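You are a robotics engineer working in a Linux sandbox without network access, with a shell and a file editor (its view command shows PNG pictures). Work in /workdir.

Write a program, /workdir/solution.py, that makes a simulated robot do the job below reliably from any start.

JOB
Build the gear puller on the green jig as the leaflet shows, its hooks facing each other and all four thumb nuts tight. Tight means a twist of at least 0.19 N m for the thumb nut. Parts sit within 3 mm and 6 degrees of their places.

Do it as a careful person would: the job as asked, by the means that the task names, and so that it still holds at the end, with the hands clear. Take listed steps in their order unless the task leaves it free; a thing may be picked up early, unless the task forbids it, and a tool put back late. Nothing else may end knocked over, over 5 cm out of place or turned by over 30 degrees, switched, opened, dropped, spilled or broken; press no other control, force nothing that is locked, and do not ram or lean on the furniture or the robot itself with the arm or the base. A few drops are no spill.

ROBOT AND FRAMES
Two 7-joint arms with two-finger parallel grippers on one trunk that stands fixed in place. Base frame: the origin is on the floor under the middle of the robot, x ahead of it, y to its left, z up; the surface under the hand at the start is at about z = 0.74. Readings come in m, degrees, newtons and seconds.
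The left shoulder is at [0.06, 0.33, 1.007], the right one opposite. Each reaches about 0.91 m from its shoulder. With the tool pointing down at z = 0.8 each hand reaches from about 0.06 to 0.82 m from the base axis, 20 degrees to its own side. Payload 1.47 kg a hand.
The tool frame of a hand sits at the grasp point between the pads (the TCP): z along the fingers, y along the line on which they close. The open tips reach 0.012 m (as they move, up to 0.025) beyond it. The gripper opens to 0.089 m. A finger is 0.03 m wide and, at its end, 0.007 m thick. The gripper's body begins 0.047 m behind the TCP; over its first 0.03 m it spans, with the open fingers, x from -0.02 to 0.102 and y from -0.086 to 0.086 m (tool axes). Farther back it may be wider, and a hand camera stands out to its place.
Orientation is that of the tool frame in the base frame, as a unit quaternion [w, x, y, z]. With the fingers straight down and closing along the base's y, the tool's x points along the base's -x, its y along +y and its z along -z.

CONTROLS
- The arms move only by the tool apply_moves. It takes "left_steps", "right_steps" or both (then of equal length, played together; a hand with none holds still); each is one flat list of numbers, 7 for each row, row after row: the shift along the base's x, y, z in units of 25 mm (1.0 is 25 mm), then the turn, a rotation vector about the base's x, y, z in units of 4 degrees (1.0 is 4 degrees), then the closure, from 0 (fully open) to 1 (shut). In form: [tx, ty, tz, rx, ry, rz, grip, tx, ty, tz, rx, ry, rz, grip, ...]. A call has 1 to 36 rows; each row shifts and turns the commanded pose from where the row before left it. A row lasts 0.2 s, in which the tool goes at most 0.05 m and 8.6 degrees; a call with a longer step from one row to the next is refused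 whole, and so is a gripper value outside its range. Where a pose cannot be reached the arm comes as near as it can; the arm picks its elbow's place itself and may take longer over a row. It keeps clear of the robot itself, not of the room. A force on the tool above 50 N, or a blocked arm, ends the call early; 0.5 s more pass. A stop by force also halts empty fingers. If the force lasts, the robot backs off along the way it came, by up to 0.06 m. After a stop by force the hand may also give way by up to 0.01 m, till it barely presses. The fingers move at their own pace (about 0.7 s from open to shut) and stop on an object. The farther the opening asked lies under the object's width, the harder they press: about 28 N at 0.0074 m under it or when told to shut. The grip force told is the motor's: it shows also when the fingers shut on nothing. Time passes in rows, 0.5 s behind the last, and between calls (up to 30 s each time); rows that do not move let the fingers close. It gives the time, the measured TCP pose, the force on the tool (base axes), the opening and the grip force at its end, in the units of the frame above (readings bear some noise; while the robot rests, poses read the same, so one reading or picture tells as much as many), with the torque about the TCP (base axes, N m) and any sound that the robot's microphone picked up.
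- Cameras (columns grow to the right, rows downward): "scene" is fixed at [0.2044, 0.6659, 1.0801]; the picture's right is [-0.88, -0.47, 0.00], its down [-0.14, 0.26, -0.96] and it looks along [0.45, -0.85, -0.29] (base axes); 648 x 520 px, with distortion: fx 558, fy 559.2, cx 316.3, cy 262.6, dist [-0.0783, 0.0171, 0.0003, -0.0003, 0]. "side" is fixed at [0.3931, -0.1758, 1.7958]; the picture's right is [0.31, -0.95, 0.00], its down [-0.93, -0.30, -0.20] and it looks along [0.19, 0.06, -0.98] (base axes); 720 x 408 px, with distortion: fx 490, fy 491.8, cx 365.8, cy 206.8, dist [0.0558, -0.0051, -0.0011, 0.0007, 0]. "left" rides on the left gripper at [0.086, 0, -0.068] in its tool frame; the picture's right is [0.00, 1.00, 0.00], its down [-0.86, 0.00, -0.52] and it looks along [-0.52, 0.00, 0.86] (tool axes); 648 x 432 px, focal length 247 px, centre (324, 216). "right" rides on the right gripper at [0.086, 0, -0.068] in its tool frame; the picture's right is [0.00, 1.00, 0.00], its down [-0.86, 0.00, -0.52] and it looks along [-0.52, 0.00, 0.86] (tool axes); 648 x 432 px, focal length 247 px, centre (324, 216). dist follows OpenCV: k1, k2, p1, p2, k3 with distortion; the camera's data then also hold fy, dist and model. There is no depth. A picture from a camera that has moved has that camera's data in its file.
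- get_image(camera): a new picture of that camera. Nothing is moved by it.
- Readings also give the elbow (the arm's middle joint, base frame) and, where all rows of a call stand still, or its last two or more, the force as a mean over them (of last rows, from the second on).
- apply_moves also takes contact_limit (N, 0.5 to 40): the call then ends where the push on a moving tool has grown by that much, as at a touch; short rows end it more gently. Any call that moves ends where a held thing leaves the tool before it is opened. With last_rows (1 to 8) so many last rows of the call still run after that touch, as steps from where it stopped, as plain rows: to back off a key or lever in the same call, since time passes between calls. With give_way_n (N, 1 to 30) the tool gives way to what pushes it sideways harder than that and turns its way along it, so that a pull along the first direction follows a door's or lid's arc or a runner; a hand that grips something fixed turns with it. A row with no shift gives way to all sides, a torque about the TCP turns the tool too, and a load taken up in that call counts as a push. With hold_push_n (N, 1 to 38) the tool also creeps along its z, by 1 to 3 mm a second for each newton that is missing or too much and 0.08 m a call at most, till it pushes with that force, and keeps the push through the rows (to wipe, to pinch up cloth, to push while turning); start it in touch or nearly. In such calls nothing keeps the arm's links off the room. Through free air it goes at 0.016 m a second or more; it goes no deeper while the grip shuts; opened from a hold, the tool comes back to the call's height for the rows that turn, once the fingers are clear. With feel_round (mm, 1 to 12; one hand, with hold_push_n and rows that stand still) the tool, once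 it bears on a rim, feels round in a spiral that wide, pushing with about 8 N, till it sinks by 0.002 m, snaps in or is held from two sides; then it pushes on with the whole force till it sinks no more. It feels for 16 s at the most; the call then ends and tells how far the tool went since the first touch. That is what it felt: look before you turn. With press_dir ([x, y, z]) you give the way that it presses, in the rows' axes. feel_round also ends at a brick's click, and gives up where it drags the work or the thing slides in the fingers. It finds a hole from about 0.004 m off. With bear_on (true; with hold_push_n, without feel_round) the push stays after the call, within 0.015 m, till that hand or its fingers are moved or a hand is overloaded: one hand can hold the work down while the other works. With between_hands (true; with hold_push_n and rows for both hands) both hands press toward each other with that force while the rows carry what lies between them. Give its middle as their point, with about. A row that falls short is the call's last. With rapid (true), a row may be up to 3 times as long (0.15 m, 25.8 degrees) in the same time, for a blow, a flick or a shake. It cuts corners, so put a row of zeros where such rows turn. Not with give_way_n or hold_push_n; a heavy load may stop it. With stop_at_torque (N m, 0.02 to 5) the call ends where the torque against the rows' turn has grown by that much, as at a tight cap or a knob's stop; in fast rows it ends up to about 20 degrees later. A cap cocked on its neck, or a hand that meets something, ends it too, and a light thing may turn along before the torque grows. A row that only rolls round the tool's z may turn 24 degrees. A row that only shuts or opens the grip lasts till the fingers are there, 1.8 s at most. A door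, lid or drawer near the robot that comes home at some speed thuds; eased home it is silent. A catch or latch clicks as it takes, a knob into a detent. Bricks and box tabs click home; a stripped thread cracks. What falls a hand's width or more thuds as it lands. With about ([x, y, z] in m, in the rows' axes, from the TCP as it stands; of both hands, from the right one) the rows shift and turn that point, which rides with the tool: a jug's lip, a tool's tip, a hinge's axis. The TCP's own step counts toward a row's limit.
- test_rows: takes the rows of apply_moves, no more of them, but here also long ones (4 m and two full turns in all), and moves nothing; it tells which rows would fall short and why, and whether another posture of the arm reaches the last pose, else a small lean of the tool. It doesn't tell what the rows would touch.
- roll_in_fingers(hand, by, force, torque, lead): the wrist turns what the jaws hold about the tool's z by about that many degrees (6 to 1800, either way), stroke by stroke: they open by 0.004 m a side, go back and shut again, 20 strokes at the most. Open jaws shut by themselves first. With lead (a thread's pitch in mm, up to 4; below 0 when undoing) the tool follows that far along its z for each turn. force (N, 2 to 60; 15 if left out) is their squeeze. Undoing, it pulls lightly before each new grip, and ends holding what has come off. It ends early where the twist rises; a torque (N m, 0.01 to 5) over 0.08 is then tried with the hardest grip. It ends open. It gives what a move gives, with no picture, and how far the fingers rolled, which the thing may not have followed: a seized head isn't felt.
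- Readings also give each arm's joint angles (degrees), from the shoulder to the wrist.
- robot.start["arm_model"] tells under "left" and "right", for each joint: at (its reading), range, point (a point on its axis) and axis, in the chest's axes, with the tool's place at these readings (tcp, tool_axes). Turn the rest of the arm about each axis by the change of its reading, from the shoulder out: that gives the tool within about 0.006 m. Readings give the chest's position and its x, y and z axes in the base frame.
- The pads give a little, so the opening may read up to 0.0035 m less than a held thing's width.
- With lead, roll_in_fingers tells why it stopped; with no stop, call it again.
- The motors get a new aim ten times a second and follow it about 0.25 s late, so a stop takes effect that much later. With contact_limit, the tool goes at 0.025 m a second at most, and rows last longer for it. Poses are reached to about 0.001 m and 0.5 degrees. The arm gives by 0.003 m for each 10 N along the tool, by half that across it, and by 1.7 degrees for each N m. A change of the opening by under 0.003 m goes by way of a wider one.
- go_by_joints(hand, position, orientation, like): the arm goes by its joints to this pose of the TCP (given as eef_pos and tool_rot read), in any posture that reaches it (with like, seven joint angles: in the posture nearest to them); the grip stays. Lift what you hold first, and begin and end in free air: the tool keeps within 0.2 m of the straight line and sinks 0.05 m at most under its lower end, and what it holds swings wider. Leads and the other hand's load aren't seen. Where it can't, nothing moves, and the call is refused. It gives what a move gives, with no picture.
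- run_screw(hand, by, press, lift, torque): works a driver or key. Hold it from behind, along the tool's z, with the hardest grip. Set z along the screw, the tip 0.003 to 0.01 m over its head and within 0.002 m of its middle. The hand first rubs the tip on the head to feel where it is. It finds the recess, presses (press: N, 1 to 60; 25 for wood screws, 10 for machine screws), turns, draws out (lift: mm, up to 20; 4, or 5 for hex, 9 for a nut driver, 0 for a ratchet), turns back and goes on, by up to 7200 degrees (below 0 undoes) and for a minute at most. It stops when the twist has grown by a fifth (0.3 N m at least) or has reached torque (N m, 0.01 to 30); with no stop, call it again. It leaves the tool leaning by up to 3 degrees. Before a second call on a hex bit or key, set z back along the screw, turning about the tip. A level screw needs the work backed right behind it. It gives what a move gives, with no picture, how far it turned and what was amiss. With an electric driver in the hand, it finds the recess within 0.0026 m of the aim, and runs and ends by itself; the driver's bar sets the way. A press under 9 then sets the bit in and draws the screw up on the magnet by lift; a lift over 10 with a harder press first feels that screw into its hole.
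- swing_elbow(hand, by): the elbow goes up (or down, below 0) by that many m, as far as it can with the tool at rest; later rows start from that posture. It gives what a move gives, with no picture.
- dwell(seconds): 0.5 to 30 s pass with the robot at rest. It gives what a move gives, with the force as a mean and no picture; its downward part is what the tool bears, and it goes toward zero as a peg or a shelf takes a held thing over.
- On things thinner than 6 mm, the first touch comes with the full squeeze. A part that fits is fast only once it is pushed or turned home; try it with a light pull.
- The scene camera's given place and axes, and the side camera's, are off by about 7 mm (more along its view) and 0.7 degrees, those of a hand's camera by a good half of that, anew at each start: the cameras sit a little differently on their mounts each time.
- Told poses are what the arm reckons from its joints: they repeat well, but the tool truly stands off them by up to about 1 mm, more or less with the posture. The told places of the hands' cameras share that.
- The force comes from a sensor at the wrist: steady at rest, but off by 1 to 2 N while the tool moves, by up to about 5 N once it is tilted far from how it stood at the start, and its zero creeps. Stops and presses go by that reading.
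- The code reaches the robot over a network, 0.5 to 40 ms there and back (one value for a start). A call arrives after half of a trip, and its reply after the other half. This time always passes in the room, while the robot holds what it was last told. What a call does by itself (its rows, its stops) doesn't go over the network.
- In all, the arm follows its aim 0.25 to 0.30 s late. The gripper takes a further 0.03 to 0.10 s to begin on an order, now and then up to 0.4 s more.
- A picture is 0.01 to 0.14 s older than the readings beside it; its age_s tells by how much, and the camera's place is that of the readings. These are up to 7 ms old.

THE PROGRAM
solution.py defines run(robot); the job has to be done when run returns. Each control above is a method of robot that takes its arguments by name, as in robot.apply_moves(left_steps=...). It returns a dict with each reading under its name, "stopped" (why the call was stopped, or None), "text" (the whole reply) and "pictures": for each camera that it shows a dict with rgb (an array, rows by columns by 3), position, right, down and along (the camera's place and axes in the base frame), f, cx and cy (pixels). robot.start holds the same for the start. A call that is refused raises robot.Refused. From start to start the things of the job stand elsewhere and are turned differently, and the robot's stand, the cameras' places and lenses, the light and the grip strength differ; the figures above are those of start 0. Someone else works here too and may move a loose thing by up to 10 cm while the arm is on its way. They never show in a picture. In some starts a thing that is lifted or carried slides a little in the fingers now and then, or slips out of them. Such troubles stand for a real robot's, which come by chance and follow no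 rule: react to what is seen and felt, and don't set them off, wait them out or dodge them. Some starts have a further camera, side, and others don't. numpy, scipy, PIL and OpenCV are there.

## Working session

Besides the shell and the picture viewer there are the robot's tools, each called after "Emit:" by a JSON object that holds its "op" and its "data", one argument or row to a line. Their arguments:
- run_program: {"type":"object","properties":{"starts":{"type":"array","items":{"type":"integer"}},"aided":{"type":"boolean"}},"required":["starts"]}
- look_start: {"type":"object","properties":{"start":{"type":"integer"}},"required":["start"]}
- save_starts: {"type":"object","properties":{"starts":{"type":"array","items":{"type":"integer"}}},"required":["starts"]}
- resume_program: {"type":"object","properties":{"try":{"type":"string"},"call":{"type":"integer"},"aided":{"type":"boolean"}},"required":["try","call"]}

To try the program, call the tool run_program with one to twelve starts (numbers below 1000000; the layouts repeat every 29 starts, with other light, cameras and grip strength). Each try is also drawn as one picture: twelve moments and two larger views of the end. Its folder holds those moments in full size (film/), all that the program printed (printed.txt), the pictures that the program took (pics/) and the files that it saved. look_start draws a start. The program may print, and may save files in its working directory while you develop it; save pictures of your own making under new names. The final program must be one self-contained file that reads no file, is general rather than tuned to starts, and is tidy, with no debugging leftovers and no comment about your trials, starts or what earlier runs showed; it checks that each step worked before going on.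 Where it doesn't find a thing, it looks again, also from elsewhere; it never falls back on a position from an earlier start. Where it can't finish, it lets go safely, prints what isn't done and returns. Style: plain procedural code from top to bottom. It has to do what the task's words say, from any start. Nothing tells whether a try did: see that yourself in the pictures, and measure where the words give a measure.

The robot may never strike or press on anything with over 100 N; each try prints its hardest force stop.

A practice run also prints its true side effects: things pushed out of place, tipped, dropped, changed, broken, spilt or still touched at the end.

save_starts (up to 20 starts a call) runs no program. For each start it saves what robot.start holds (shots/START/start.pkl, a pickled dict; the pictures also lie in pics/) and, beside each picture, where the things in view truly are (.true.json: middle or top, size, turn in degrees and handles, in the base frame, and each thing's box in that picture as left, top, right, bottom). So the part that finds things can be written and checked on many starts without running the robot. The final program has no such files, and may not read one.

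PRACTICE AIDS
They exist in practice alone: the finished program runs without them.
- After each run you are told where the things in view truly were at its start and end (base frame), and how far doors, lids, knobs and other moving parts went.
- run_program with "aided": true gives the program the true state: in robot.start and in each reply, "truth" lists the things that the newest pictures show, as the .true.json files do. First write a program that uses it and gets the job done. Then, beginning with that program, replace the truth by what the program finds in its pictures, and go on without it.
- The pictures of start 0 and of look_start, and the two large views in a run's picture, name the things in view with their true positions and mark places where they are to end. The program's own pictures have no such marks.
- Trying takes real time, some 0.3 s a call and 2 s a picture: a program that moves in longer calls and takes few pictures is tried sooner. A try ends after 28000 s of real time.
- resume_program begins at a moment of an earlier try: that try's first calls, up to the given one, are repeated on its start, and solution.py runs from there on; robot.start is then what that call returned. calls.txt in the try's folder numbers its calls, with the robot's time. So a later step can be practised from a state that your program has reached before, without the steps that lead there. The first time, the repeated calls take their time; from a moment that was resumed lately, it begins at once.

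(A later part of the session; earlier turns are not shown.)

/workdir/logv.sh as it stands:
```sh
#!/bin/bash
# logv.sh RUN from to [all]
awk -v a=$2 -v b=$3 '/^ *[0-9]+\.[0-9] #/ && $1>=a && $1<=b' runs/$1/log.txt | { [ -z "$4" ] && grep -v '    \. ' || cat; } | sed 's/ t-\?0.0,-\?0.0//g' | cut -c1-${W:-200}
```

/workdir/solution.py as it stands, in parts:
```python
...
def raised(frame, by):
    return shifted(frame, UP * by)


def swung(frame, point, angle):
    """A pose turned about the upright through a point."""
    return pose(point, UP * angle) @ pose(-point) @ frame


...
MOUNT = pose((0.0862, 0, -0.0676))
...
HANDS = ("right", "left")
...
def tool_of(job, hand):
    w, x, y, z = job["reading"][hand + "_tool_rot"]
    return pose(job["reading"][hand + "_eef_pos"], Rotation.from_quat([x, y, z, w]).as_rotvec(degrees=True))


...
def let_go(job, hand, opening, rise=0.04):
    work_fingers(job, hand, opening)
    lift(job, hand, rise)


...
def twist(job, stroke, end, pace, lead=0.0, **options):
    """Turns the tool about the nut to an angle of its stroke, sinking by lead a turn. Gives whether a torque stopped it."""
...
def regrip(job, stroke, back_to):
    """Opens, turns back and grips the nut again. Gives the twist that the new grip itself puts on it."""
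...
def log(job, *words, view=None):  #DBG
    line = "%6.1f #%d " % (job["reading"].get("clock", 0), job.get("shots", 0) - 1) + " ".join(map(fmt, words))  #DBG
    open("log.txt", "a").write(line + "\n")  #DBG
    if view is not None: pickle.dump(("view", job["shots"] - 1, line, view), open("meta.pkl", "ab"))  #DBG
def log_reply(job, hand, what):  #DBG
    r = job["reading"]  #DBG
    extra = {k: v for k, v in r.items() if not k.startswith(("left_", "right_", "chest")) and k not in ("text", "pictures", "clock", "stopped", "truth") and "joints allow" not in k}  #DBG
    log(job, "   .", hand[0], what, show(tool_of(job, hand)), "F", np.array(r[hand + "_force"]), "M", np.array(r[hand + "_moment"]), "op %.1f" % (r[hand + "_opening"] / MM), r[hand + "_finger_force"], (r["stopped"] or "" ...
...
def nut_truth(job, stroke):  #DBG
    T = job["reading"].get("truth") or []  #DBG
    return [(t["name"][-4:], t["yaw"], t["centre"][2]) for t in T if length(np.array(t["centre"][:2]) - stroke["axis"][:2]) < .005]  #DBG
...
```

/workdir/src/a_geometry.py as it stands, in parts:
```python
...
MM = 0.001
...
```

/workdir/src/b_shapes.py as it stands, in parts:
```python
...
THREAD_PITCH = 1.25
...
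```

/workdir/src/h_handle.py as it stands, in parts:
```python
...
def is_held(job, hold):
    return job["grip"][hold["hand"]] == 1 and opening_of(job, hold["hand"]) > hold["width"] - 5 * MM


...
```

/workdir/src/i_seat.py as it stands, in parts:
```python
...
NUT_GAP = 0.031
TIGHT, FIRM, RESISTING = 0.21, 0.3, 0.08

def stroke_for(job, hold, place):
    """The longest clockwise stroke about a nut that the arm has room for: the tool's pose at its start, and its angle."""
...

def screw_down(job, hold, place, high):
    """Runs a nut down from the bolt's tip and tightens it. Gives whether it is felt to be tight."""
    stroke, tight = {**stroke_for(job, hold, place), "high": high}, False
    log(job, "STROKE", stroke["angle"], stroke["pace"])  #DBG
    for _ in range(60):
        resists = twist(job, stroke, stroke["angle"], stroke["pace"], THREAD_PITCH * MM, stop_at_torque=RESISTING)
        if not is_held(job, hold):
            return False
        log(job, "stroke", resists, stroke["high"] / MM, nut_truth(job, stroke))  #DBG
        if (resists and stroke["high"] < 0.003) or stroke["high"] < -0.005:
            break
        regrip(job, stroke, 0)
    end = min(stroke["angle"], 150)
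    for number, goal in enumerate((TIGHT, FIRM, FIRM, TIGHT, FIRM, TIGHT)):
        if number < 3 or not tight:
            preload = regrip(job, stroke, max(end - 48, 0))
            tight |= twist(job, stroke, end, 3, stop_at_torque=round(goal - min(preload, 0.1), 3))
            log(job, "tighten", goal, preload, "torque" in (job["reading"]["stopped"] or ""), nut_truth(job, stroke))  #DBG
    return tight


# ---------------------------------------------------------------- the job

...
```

```bash
cd /workdir && for r in runs/0{09,10,11,12}_*; do echo $r $(grep -oE "op [0-9.]+ [0-9.]+ " $r/log.txt | awk '$2>20 && $2<25 && $3>15 {s+=$3;n++} END {if(n) print s/n}'); done; for r in 010_start18 010_start1; do W=150 ./logv.sh $r 0 9999 | grep -E "stroke True|tighten" | awk '/stroke/{print last; print} {last=$0} END{print last}' | cut -c1-110; done; grep -nE " 56[5-9]\.[0-9] s| 570\.[0-9] s" runs/010_start18/calls.txt; W=150 ./logv.sh 010_start18 480 520 | head -20
```

```text
runs/009_start0
runs/009_start1
runs/009_start12 27.856
runs/009_start2
runs/009_start25
runs/009_start8
runs/010_start0 27.8991
runs/010_start1 20.8947
runs/010_start15 28.11
runs/010_start18 21.8955
runs/010_start19 27.9367
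runs/010_start2
runs/010_start21 27.9208
runs/010_start23
runs/010_start25 23.9077
runs/010_start28 27.9074
runs/010_start6
runs/010_start8 26.9356
runs/011_start20 27.8425
runs/011_start22
runs/012_start22 27.8571

 567.4 #73 stroke True 0.142 [('bolt', -98.0, 0.767), (' nut', 175.0, 0.784)]
 618.6 #73 tighten 0.21 0.04 False [('bolt', -101.0, 0.767), (' nut', 157.0, 0.784)]
 700.0 #77 stroke True 0.221 [('bolt', 81.0, 0.767), (' nut', -176.0, 0.784)]
 752.7 #77 tighten 0.21 0.06 False [('bolt', 79.0, 0.767), (' nut', 168.0, 0.784)]
 832.9 #81 stroke True -0.0688 [('bolt', 141.0, 0.767), (' nut', -117.0, 0.784)]
 883.5 #81 tighten 0.21 0.02 False [('bolt', 139.0, 0.767), (' nut', -140.0, 0.784)]
 985.9 #88 stroke True 0.0504 [('bolt', -39.0, 0.767), (' nut', 165.0, 0.784)]
1036.1 #88 tighten 0.21 0.03 False [('bolt', -40.0, 0.767), (' nut', 148.0, 0.784)]

 526.3 #66 stroke True -0.0275 [('bolt', -39.0, 0.767), (' nut', -71.0, 0.784)]
 559.4 #66 tighten 0.21 0.04 True [('bolt', -41.0, 0.767), (' nut', -90.0, 0.784)]
 643.8 #70 stroke True 0.042 [('bolt', -99.0, 0.767), (' nut', 112.0, 0.784)]
 674.6 #70 tighten 0.21 0.05 True [('bolt', -100.0, 0.767), (' nut', 90.0, 0.784)]
 758.9 #74 stroke True 0.333 [('bolt', 140.0, 0.767), (' nut', 40.0, 0.784)]
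 812.5 #74 tighten 0.21 0.03 False [('bolt', 139.0, 0.767), (' nut', 22.0, 0.784)]
 923.8 #81 stroke True 0.121 [('bolt', 141.0, 0.767), (' nut', 20.0, 0.784)]
 975.4 #81 tighten 0.21 0.02 False [('bolt', 139.0, 0.767), (' nut', -4.0, 0.784)]
343:343 565.7 s apply_moves
344:344 567.4 s apply_moves
345:345 568.3 s apply_moves
346:346 569.0 s apply_moves
347:347 570.0 s apply_moves
 481.7 #69 held strap 0.609 0.632 1.21 (0.4 0.0 25.7 y179.6 t-0.8,0.1) was (0.1 0.0 25.8 y180.0) op 20
 481.7 #69 jig [0.47 0.45 0.63 0.74 0.00 0.00 0.00 0.51 0.54 0.21 0.69] (575.1 -115.1 752.0 y0.3)
 486.6 #69 down [0.11 -0.05 0.10]
 489.3 #70 seated strap 0.101 0.712 (-0.5 0.1 0.0 y0.1)
 489.3 #70 PICK nut right True 0.0918 (707.0 -347.5 768.4 y-0.5) 0.0355
 493.1 #71 check nut 0.771 0.403 (707.2 -347.1 740.0 y-0.5) was (707.0 -347.5 740.0 y-0.5)
 499.5 #72 held nut 0.844 0.853 0.82 (-0.6 0.0 28.0 y-0.0 t-0.1,0.5) was (0.2 0.0 27.7 y0.0) op 24
 499.5 #72 SEAT nut 0.0799 (639.3 -82.9 803.7 y30.3)
 502.9 #73 held nut 0.876 0.905 0.779 (-0.1 0.1 27.4 y-0.0 t-0.6,0.7) was (0.2 0.0 27.7 y0.0) op 24
 502.9 #73 jig [0.67 0.38 0.47 0.74 0.00 0.83 0.00 0.45 0.34 0.70 0.61 0.56] (574.9 -115.3 752.0 y0.1)
 505.8 #73 down [0.56 0.16 7.7]
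 505.8 #73 STROKE 318 24
 508.4 #73 stroke False 7.12 [('bolt', -98.0, 0.767), (' nut', 14.0, 0.791)]
 517.4 #73 stroke False 6.01 [('bolt', -99.0, 0.767), (' nut', 56.0, 0.789)]
```

```bash
cd /workdir && cat build.py && cat > exp_weak.py <<'E'

def run(robot):
    job = {"robot": robot, "reading": robot.start, "grip": {"left": 0.0, "right": 1.0}, "mount": dict.fromkeys(HANDS, MOUNT)}
    job["aim"] = {hand: tool_of(job, hand) for hand in HANDS}
    hand = "right"; t0 = tool_of(job, hand); axis = t0[:3, 3].copy()
    stroke = {"hand": hand, "axis": axis, "start": swung(raised(t0, 0.001), axis, 100), "angle": 300, "pace": 24, "high": 0}
    def trial(goal, pace, span=30):
        pre = regrip(job, stroke, 100); free = job["reading"]["right_moment"][2] - pre; c = job["reading"]["clock"]
        got = twist(job, stroke, 100 + span, pace, stop_at_torque=round(goal - pre, 3))
        log(job, "TRIAL", goal, pace, "pre", pre, got, "dt", job["reading"]["clock"] - c, "end M", job["reading"]["right_moment"][2] - free, (job["reading"]["stopped"] or "")[:17], nut_truth(job, stroke))
    log(job, "START", nut_truth(job, stroke))
    for goal in (0.12, 0.14, 0.16, 0.17, 0.18, 0.19, 0.2): trial(goal, 2, 20)
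    for pace in (1, 4, 8, 16, 24):
        for goal in (0.17, 0.19, 0.21): trial(goal, pace, max(12, 4 * pace))
    for tq in (0.19, 0.2, 0.22):
        job["reading"] = robot.roll_in_fingers(hand=hand, by=40, torque=tq, force=60)
        log_reply(job, hand, "roll"); log(job, "ROLL", tq, job["reading"]["stopped"], nut_truth(job, stroke))
    job["aim"][hand] = tool_of(job, hand); let_go(job, hand, 0.035)
E
python3 build.py && cat exp_weak.py >> solution.py
```

```text
import glob, sys
text=''.join(open(f).read() for f in sorted(glob.glob('/workdir/src/*.py')))
if 'final' in sys.argv:
    text='\n'.join(l for l in text.split('\n') if not l.endswith('#DBG')).rstrip('\n')+'\n'
open('/workdir/solution.py','w').write(text); compile(text,'solution.py','exec'); print(len(text.split('\n')),'lines')
1537 lines
```

Emit:
{"op": "resume_program", "data": {
  "try": "010_start18",
  "call": 344,
  "aided": true
}}

```text
start 18: the program ran to its end; ended at 699 s after 93 calls; force stops 0; side effects: none; picture: runs/013_start18/film.png
truly, at the start (base frame, m): puller bolt middle [0.832, 0.156, 0.76], turned -43.0 degrees; puller bolt middle [0.409, -0.168, 0.76], turned 110.0 degrees; puller bolt middle [0.797, -0.158, 0.76], turned 92.0 degrees; puller bolt middle [0.443, 0.015, 0.76], turned -103.0 degrees; link strap middle [0.544, 0.139, 0.757], turned -58.0 degrees; link strap middle [0.589, 0.165, 0.757], turned -62.0 degrees; link strap middle [0.634, 0.191, 0.757], turned -57.0 degrees; link strap middle [0.679, 0.217, 0.757], turned -60.0 degrees; red puller yoke middle [0.707, 0.016, 0.748], turned -67.0 degrees; puller leg middle [0.686, -0.277, 0.748], turned 75.0 degrees; puller leg middle [0.542, -0.403, 0.748], turned 87.0 degrees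; thumb nut middle [0.455, -0.059, 0.748], turned -110.0 degrees; thumb nut middle [0.414, -0.107, 0.748], turned -147.0 degrees; thumb nut middle [0.779, -0.272, 0.748], turned 97.0 degrees; thumb nut middle [0.707, -0.347, 0.748], turned 151.0 degrees; strap rest middle [0.611, 0.178, 0.747], turned 30.0 degrees
truly, at the end (base frame, m): puller bolt middle [0.59, -0.171, 0.767], turned -32.0 degrees; puller bolt middle [0.64, -0.147, 0.767], turned 92.0 degrees; puller bolt middle [0.59, -0.058, 0.767], turned 150.0 degrees; puller bolt middle [0.64, -0.083, 0.767], turned -101.0 degrees; link strap middle [0.616, -0.071, 0.754], turned -27.0 degrees; link strap middle [0.616, -0.07, 0.774], turned -27.0 degrees; link strap middle [0.615, -0.159, 0.754], turned 26.0 degrees; link strap middle [0.614, -0.159, 0.774], turned 26.0 degrees; red puller yoke middle [0.638, -0.114, 0.764], turned -91.0 degrees; puller leg middle [0.547, -0.062, 0.764], turned 89.0 degrees; puller leg middle [0.546, -0.167, 0.764], turned -89.0 degrees; thumb nut middle [0.455, -0.059, 0.748], turned -110.0 degrees; thumb nut middle [0.414, -0.107, 0.748], turned -147.0 degrees; thumb nut middle [0.779, -0.272, 0.748], turned 97.0 degrees; thumb nut middle [0.64, -0.083, 0.784], turned 153.0 degrees; leaflet middle [0.909, -0.115, 0.882], turned -90.0 degrees
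```

```bash
cd /workdir; grep -E "START|TRIAL|ROLL|roll" runs/013_start18/log.txt | cut -c1-230
```

```text
 567.4 #-1 START [('bolt', -98.0, 0.767), (' nut', 175.0, 0.784)]
 571.2 #-1 TRIAL 0.12 2 pre 0.01 True dt 1.2 end M -0.07 stopped in row 3  [('bolt', -98.0, 0.767), (' nut', 172.0, 0.784)]
 577.5 #-1 TRIAL 0.14 2 pre 0 True dt 3.7 end M -0.06 stopped in row 8  [('bolt', -99.0, 0.767), (' nut', 166.0, 0.784)]
 581.1 #-1 TRIAL 0.16 2 pre 0.01 True dt 1 end M 0.03 stopped in row 3  [('bolt', -99.0, 0.767), (' nut', 164.0, 0.784)]
 584.7 #-1 TRIAL 0.17 2 pre 0.04 True dt 1 end M -0.05 stopped in row 3  [('bolt', -100.0, 0.767), (' nut', 162.0, 0.784)]
 588.3 #-1 TRIAL 0.18 2 pre 0.01 True dt 1 end M -0.08 stopped in row 3  [('bolt', -99.0, 0.767), (' nut', 162.0, 0.784)]
 592.6 #-1 TRIAL 0.19 2 pre -0.01 True dt 1.3 end M -0.03 stopped in row 3  [('bolt', -100.0, 0.767), (' nut', 161.0, 0.784)]
 597.4 #-1 TRIAL 0.2 2 pre 0 True dt 2.2 end M -0.08 stopped in row 5  [('bolt', -99.0, 0.767), (' nut', 160.0, 0.784)]
 602.5 #-1 TRIAL 0.17 1 pre 0.03 True dt 2.5 end M -0.07 stopped in row 6  [('bolt', -100.0, 0.767), (' nut', 159.0, 0.784)]
 608.7 #-1 TRIAL 0.19 1 pre 0.03 True dt 3.2 end M -0.03 stopped in row 6  [('bolt', -100.0, 0.767), (' nut', 158.0, 0.784)]
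 616.2 #-1 TRIAL 0.21 1 pre -0.04 False dt 4.9 end M 0.13  [('bolt', -100.0, 0.767), (' nut', 156.0, 0.784)]
 620.0 #-1 TRIAL 0.17 4 pre 0.04 True dt 1.2 end M -0.06 stopped in row 3  [('bolt', -100.0, 0.767), (' nut', 156.0, 0.784)]
 624.1 #-1 TRIAL 0.19 4 pre 0.02 True dt 1.5 end M -0.05 stopped in row 3  [('bolt', -100.0, 0.767), (' nut', 156.0, 0.784)]
 628.5 #-1 TRIAL 0.21 4 pre 0.02 True dt 1.8 end M -0.05 stopped in row 4  [('bolt', -100.0, 0.767), (' nut', 156.0, 0.784)]
 632.1 #-1 TRIAL 0.17 8 pre 0.03 True dt 1 end M -0.05 stopped in row 3  [('bolt', -98.0, 0.767), (' nut', 157.0, 0.784)]
 636.4 #-1 TRIAL 0.19 8 pre 0.02 False dt 1.8 end M 0.07  [('bolt', -100.0, 0.767), (' nut', 155.0, 0.784)]
 640.9 #-1 TRIAL 0.21 8 pre -0.01 False dt 1.8 end M 0.13  [('bolt', -100.0, 0.767), (' nut', 155.0, 0.784)]
 645.6 #-1 TRIAL 0.17 16 pre 0.02 False dt 1.8 end M 0.09  [('bolt', -100.0, 0.767), (' nut', 155.0, 0.784)]
 650.3 #-1 TRIAL 0.19 16 pre -0.01 False dt 1.7 end M 0.08  [('bolt', -100.0, 0.767), (' nut', 155.0, 0.784)]
 655.2 #-1 TRIAL 0.21 16 pre 0.04 False dt 1.7 end M 0.08  [('bolt', -100.0, 0.767), (' nut', 154.0, 0.784)]
 659.1 #-1 TRIAL 0.17 24 pre 0.04 True dt 0.9 end M -0.06 stopped in row 2  [('bolt', -99.0, 0.767), (' nut', 156.0, 0.784)]
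 663.5 #-1 TRIAL 0.19 24 pre 0.02 True dt 1.9 end M -0.02 stopped in row 4  [('bolt', -99.0, 0.767), (' nut', 156.0, 0.784)]
 668.4 #-1 TRIAL 0.21 24 pre 0 False dt 1.8 end M 0.09  [('bolt', -101.0, 0.767), (' nut', 154.0, 0.784)]
 683.0 #-1    . r roll (639.6 -82.2 801.4 y-61.7 t0.1,-0.3) F [0.30 0.20 -0.20] M [-0.03 0.04 0.00] op 35.6 0.2  {'fingers rolled': 40.0, 'strokes': 2} HT nut 1.0 0.1 17.4 0 -144
 683.0 #-1 ROLL 0.19 None [('bolt', -101.0, 0.767), (' nut', 154.0, 0.784)]
 689.9 #-1    . r roll (640.6 -81.7 801.3 y-101.3 t0.0,-0.4) F [0.30 0.40 0.00] M [-0.06 0.03 0.01] op 35.6 0.1  {'fingers rolled': 40.0, 'strokes': 1} HT nut 1.5 0.3 17.3 0 -106
 689.9 #-1 ROLL 0.2 None [('bolt', -101.0, 0.767), (' nut', 153.0, 0.784)]
 696.3 #-1    . r roll (640.9 -82.2 801.3 y-141.5 t0.0,-0.4) F [0.20 0.20 -0.20] M [-0.03 0.03 -0.01] op 36.0 0  {'fingers rolled': 40.0, 'strokes': 1} HT nut 1.3 -0.2 17.3 0 -66
 696.3 #-1 ROLL 0.22 None [('bolt', -101.0, 0.767), (' nut', 153.0, 0.784)]
```

```bash
cd /workdir && python3 - <<'E'
s=open('src/i_seat.py').read()
a=s.index('def screw_down'); b=s.index('# ---------------------------------------------------------------- the job')
s=s[:a]+'''def tighten(job, stroke, goal, pace):
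    """One slow stroke with a new grip. Gives whether the nut stood up to this twist before the pads slipped."""
    end = min(stroke["angle"], 150)
    preload = regrip(job, stroke, max(end - 12 * pace, 0))
    felt = twist(job, stroke, end, pace, stop_at_torque=round(goal - min(preload, 0.1), 3))
    log(job, "tighten", goal, preload, felt, nut_truth(job, stroke))  #DBG
    return felt


def screw_down(job, hold, place, high):
    """Runs a nut down from the bolt's tip and tightens it. Gives whether it is felt to be tight.

    A weak grip slips before the nut is firm, but each such stroke takes it a little further.
    """
    stroke, firm = {**stroke_for(job, hold, place), "high": high}, 0
    log(job, "STROKE", stroke["angle"], stroke["pace"])  #DBG
    for _ in range(60):
        resists = twist(job, stroke, stroke["angle"], stroke["pace"], THREAD_PITCH * MM, stop_at_torque=RESISTING)
        if not is_held(job, hold):
            return False
        log(job, "stroke", resists, stroke["high"] / MM, nut_truth(job, stroke))  #DBG
        if (resists and stroke["high"] < 0.001) or stroke["high"] < -0.005:
            break
        regrip(job, stroke, 0)
    for _ in range(9):
        firm += tighten(job, stroke, FIRM, 3)
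        if firm == 2:
            return True
    return any(tighten(job, stroke, TIGHT, 2) for _ in range(6))


'''+s[b:]
s=s.replace('TIGHT, FIRM, RESISTING = 0.21, 0.3, 0.08','TIGHT, FIRM, RESISTING = 0.195, 0.26, 0.08')
open('src/i_seat.py','w').write(s)
E
grep -h "stroke True" runs/010*/log.txt | awk '{printf "%s ",$5}'; echo; python3 build.py; cat plansim.py | head -50
```

```text
0.0488 0.134 0.166 0.235 -0.0275 0.042 0.333 0.121 0.142 0.221 -0.0688 0.0504 0.243 -0.0286 -0.161 0.348 -0.159 0.0356 0.115 -0.063 -0.144 -0.0384 0.12 0.289 -0.0774 0.0365 -0.167 -0.124 0.249 
1547 lines
exec(open('off.py').read())
def log(*a,**k): pass
JIGS=pickle.load(open('jigs.pkl','rb'))
def fake(s):
    T=things(s); jig=flat(*JIGS[s],JIG_TOP)
    job={'aim':{h:parking(h) for h in HANDS},'jig':{'kind':'jig','pose':jig},'seated':[],'leaflet':flat(jig[0,3]+.245,jig[1,3],TABLE),'loose':[{'kind':k,'pose':p} for k,p in true_parts(T)]}
    for t in T:
        if t['name']=='leaflet' and abs(t['centre'][1]-jig[1,3])<.2:
            job['leaflet']=flat(*t['centre'][:2],TABLE,t['yaw']+90)@flat(-.053,0,0); job['real']=1
    for f in sorted(glob.glob('runs/*_start*/log.txt')):
        if int(f.split('start')[1].split('/')[0])%29==s:
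            for l in open(f):
                if 'leaflet (' in l:
                    w=l.split('leaflet (')[1].split(); job['leaflet']=flat(float(w[0])*MM,float(w[1])*MM,TABLE,float(w[3][1:].rstrip(')')))@flat(0,{0:-.0174,2:.005,21:.004,23:.004,25:.004,6:.013,8:-.0056}.get(s,0)*('runs/01'+'0' in f),0); job['real']=1; break
    st=np.array([p['pose'][:3,3] for p in job['loose'] if p['kind']=='strap'])
    job['fixtures']=[{'kind':'rest','pose':flat(*st.mean(0)[:2],TABLE,azimuth(np.linalg.svd(st-st.mean(0))[2][0]))}]
    return job
def tl(T): return '%d'%round(np.degrees(np.arccos(-T[2,2])))
def sim(s,job):
    out=[]; t0=time.time()
    for kind,seat,depth in leaflet_steps():
        txt=kind.split()[-1][0]; place0=job['jig']['pose']@seat
        for _ in range(6):
            plan=next_plan(job,kind,place0)
            if not plan:
                txt+='NOPLAN'
                for p in job['loose']:
                    if p['kind']==kind:
                        m=middle_of(p); txt+='[%s d%.3f az%.0f leaf%s]'%(show(p['pose']),min(length((m-SHOULDER[h])[:2]) for h in HANDS),azimuth(m-SHOULDER['left' if m[1]>0 else 'right']),fmt(apply(inverse(job['leaflet']),m)[:2]))
                break
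            part=plan['part']; g=plan['grasp']; forget(job,part)
            txt+='%s%s/%d'%(plan['hand'][0].upper(),tl(g['tool'])+('w' if g['width']>.07 else '')+('l%d'%(g['low']*1000) if kind=='strap' and g['width']>.07 else ''),plan['cost'])
            job['aim']={h:parking(h) for h in HANDS}; job['aim'][plan['hand']]=part['pose']@g['tool']
            hold=dict(part=part,hand=plan['hand'],width=g['width'],held=inverse(g['tool']))
            if plan['direct'] and part['kind'].startswith('lying'):
                turn_over(job,hold,kind,g); txt+='T'
            elif plan['direct'] and part['kind']!=kind:
                held=hold['held']@flat(0,0,0,g['side']*(kind=='nut'))@LIES[part['kind']]@inverse(LIES[kind]); A,B=meeting(hold['hand'],held,kind); h=OTHER_HAND[hold['hand']]
                hold.update(hand=h,width=TAKING_OVER[family(kind)][0]['width'],held=inverse(B)@A@held); part['kind']=kind; job['aim'][h]=B; txt+='H'
            elif plan['direct']:
                part['pose']=best_seating(relief(job),plan['hand'],kind,place0,hold['held'],g['width'])[1]
                if kind=='nut': txt+='s%d'%stroke_for(job,hold,part['pose'])['angle']
                job['seated'].append(part); break
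            place,_=plan_put_down(job,hold,kind,place0); txt+='>'
            if place is part['pose']: txt+='NOSPOT'; break
            part['pose']=place; part['moves']=part.get('moves',0)+1; job['loose'].append(part)
        out.append(txt)
    print(s,'*' if 'real' in job else '','%.0fs'%(time.time()-t0),*out,flush=True)
if __name__=='__main__':
    for s in map(int,sys.argv[1:]): sim(s,fake(s))
```

```bash
cd /workdir && (timeout 560 python3 plansim.py $(seq 0 14) > ps1.txt 2>&1 & timeout 560 python3 plansim.py $(seq 15 28) > ps2.txt 2>&1; wait); cut -c1-330 ps1.txt ps2.txt
```

```text
0 * 6s bR0/3 bR0/0 bR0/0 bL18/8 sL0/2 sR0/3 yL30/55>R0w/20 lR12/8 lR0/2 sR0/2 sL0/28>R0/3 nR0/0s318 nR0/0s318 nR0/0s318 nR0/0s318
1 * 7s bL0/3 bL0/0 bL6/3 bL24/6 sL0/0 sL0/1 yL0w/14 lR0/5 lR18/17 sL0/4 sL12wl-8/38>L0/1 nR0/3s318 nR0/0s318 nR0/0s318 nR18/34>R0/0s318
2 * 7s bL0/3 bL6/1 bL0/0 bL42/13 sL0/1 sL0/1 yL6w/9 lR0/5 lR0/3 sL0/4 sL0/2 nR0/3s318 nR0/0s318 nR0/0s318 nR6/26>R0/0s318
3  6s bR0/3 bR0/0 bL0/3 bL30/10 sL0/1 sR0/21 yL6/51>R0w/12 lR0/2 lR0/2 sL0/4 sL0/29>R0/6 nR0/0s318 nR0/0s318 nR0/0s318 nR0/0s318
4  7s bR0/3 bR0/0 bR6/1 bL6/4 sL0/0 sL0/28>R0/4 yR0/43>R0w/8 lR0/2 lR0/2 sL0/3 sL0/28>R0/3 nR0/0s318 nR0/0s318 nR12/32>R0/0s318 nR18/33>R0/0s318
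5  6s bL0/3 bL0/0 bL6/1 bL24/6 sL0/0 sL0/1 yL12w/12 lR0/5 lR0/2 sL0/3 sL0/1 nR0/3s318 nR0/0s318 nR0/0s318 nR24/36>R0/0s318
6 * 7s bR0/3 bR0/0 bR6/2 bL18/7 sL2/6 sL0/28>R0/3 yR0w/7 lR0/2 lR7/48>R0/3 sL2/10 sL24wl-8/45>R0/3 nR0/0s318 nR0/0s318 nR12/30>R0/0s318 nR24/35>R0/0s318
7  7s bL0/3 bL6/1 bR6/4 bR0/0 sL0/3 sL0/1 yL0w/6 lR0/5 lR0/2 sL0/3 sL0/1 nL0/0s318 nR0/5s318 nR18/37>L0/4s318 nL24/34>L0/1s318
8 * 7s bR0/3 bR0/0 bR0/0 bL0/3 sL0/0 sL0/1 yL12w/13 lR0/5 lR12/8 sL0/3 sL12wl-8/39>R0/3 nR0/0s318 nR0/0s318 nR0/2s318 nR18/34>R0/0s318
9  8s bR0/3 bR0/0 bL0/3 bL6/3 sL0/0 sL0/1 yL0/41>L0w/8 lR0/16 lR0/3 sL0/3 sL0/2 nR0/3s318 nR0/0s318 nR0/27>R0/0s318 nR12/32>R0/0s318
10  6s bR0/3 bR0/0 bL0/3 bR18/8 sL0/3 sL0/1 yL12w/12 lR0/5 lR0/3 sL0/3 sL0/1 nR0/3s318 nR0/0s318 nR0/0s318 nR0/0s318
11  7s bR0/3 bR6/2 bL0/3 bL30/10 sL0/0 sL0/1 yL0w/6 lR0/5 lR0/2 sL0/3 sL0/1 nL0/0s318 nR0/3s318 nL0/11s318 nL12/36>L0/2s318
12 * 6s bL0/3 bL0/0 bL0/0 bR0/3 sL0/3 sL0/1 yL0w/7 lR0/16 lR6/5 sL0/3 sL0/1 nR0/3s318 nR0/1s318 nR0/17s318 nR6/27>R0/0s318
13  6s bR0/5 bR6/3 bL0/3 bL18/5 sL0/2 sL0/28>R0/3 yR0w/6 lR12/9 lR0/2 sL0/6 sL6wl-8/39>R0/3 nR0/0s318 nR0/0s318 nR0/0s318 nR0/0s318
14  6s bL0/3 bL0/0 bL18/4 bL24/6 sL0/0 sL0/1 yL0w/7 lR0/5 lR0/9 sL0/4 sL6wl-8/37>R0/3 nL0/3s318 nL0/2s318 nL0/6s318 nR0/3s318
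15 * 7s bL0/3 bL0/0 bR0/3 bR6/1 sL0/3 sL0/1 yL0w/7 lR0/5 lL6/14 sL0/0 sL0/1 nL0/0s318 nL0/0s318 nR0/3s318 nR30/36>R0/0s318
16  7s bL0/3 bL0/0 bL0/0 bL0/0 sL0/0 sL0/1 yL0w/6 lL6/7 lL0/3 sL0/0 sL0/1 nR0/28>L0/3s318 nR0/3s318 nR0/1s318 nR6/26>R0/0s318
17  6s bL0/3 bL6/2 bR0/3 bR18/4 sL0/3 sL2/6 yL0w/9 lR18/16 lR0/3 sL0/3 sL2/10 nL0/4s318 nR0/3s318 nR0/0s318 nR0/0s318
18 * 7s bR0/3 bR0/0 bR24/8 bL24/9 sL0/0 sL0/28>R0/8 yR6w/9 lR0/2 lR0/32>R0/3 sL0/3 sL0/28>R0/3 nR0/0s318 nR0/0s318 nR0/0s318 nR6/28>R0/0s318
19 * 5s bR0/3 bR0/0 bR0/0 bL0/3 sL0/0 sL0/1 yL0w/16 lL0/15 lR30/22 sL0/3 sL0/1 nL0/0s318 nR0/3s318 nR0/0s318 nR0/0s318
20 * 6s bL0/3 bL0/0 bL0/0 bR0/3 sL0/3 sL0/1 yL0w/7 lR0/5 lR0/2 sL0/3 sL0/1 nL0/2s318 nR0/3s318 nR0/0s318 nL0/7s318
21 * 5s bL0/3 bL0/0 bL0/0 bL18/4 sL0/0 sL0/1 yR6w/14 lR0/2 lR4/39>L0/6 sL0/0 sL24wl-12/41>L0/1 nR0/3s318 nR0/0s318 nR0/2s318 nR0/14s318
22 * 5s bR0/3 bR0/0 bR0/0 bR0/0 sL0/3 sL0/1 yL0w/12 lR0/5 lR0/4 sL0/3 sL0/1 nL0/0s318 nR0/3s318 nR0/0s318 nR0/0s318
23 * 8s bL0/3 bL0/0 bL0/1 bL54/49>L0/0 sL0/0 sL0/1 yL0w/7 lL0/3 lR0/6 sL0/4 sL0/1 nL0/0s318 nL0/0s318 nL0/0s318 nL0/2s318
24  6s bL0/3 bL6/1 bR0/3 bR0/0 sL0/3 sL0/1 yL0w/7 lR0/5 lR0/3 sL0/3 sL0/1 nR0/3s318 nR0/0s318 nR0/0s318 nR12/30>R0/0s318
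25 * 7s bR6/6 bR18/4 bL6/4 bL18/4 sL0/35>R2/10 sL0/28>R0/5 yR36w/25 lR0/2 lR0/3 sL0/37>R4/12 sL12wl-8/41>R0/3 nR12/50s120 nR12/50s162 nR0/0s318 nR12/32>R0/0s318
26  7s bR0/3 bR0/0 bL0/3 bL24/6 sL0/1 sR0/17 yR0w/7 lR0/2 lR30/20 sL0/4 sL0/29>R0/3 nR0/0s318 nR0/0s318 nR0/28>R0/0s318 nR12/30>R0/0s318
27  6s bL0/3 bL0/0 bR6/4 bR36/11 sL0/3 sL0/1 yL0w/6 lR6/9 lR0/4 sL0/3 sL0/1 nL0/0s318 nL0/2s318 nR0/3s318 nR0/0s318
28 * 7s bL0/3 bL6/1 bR0/3 bL24/9 sL0/0 sL0/1 yL0w/7 lR6/8 lR0/4 sL0/3 sL0/1 nL0/0s318 nR0/3s318 nR0/0s318 nR18/34>R0/0s318
```

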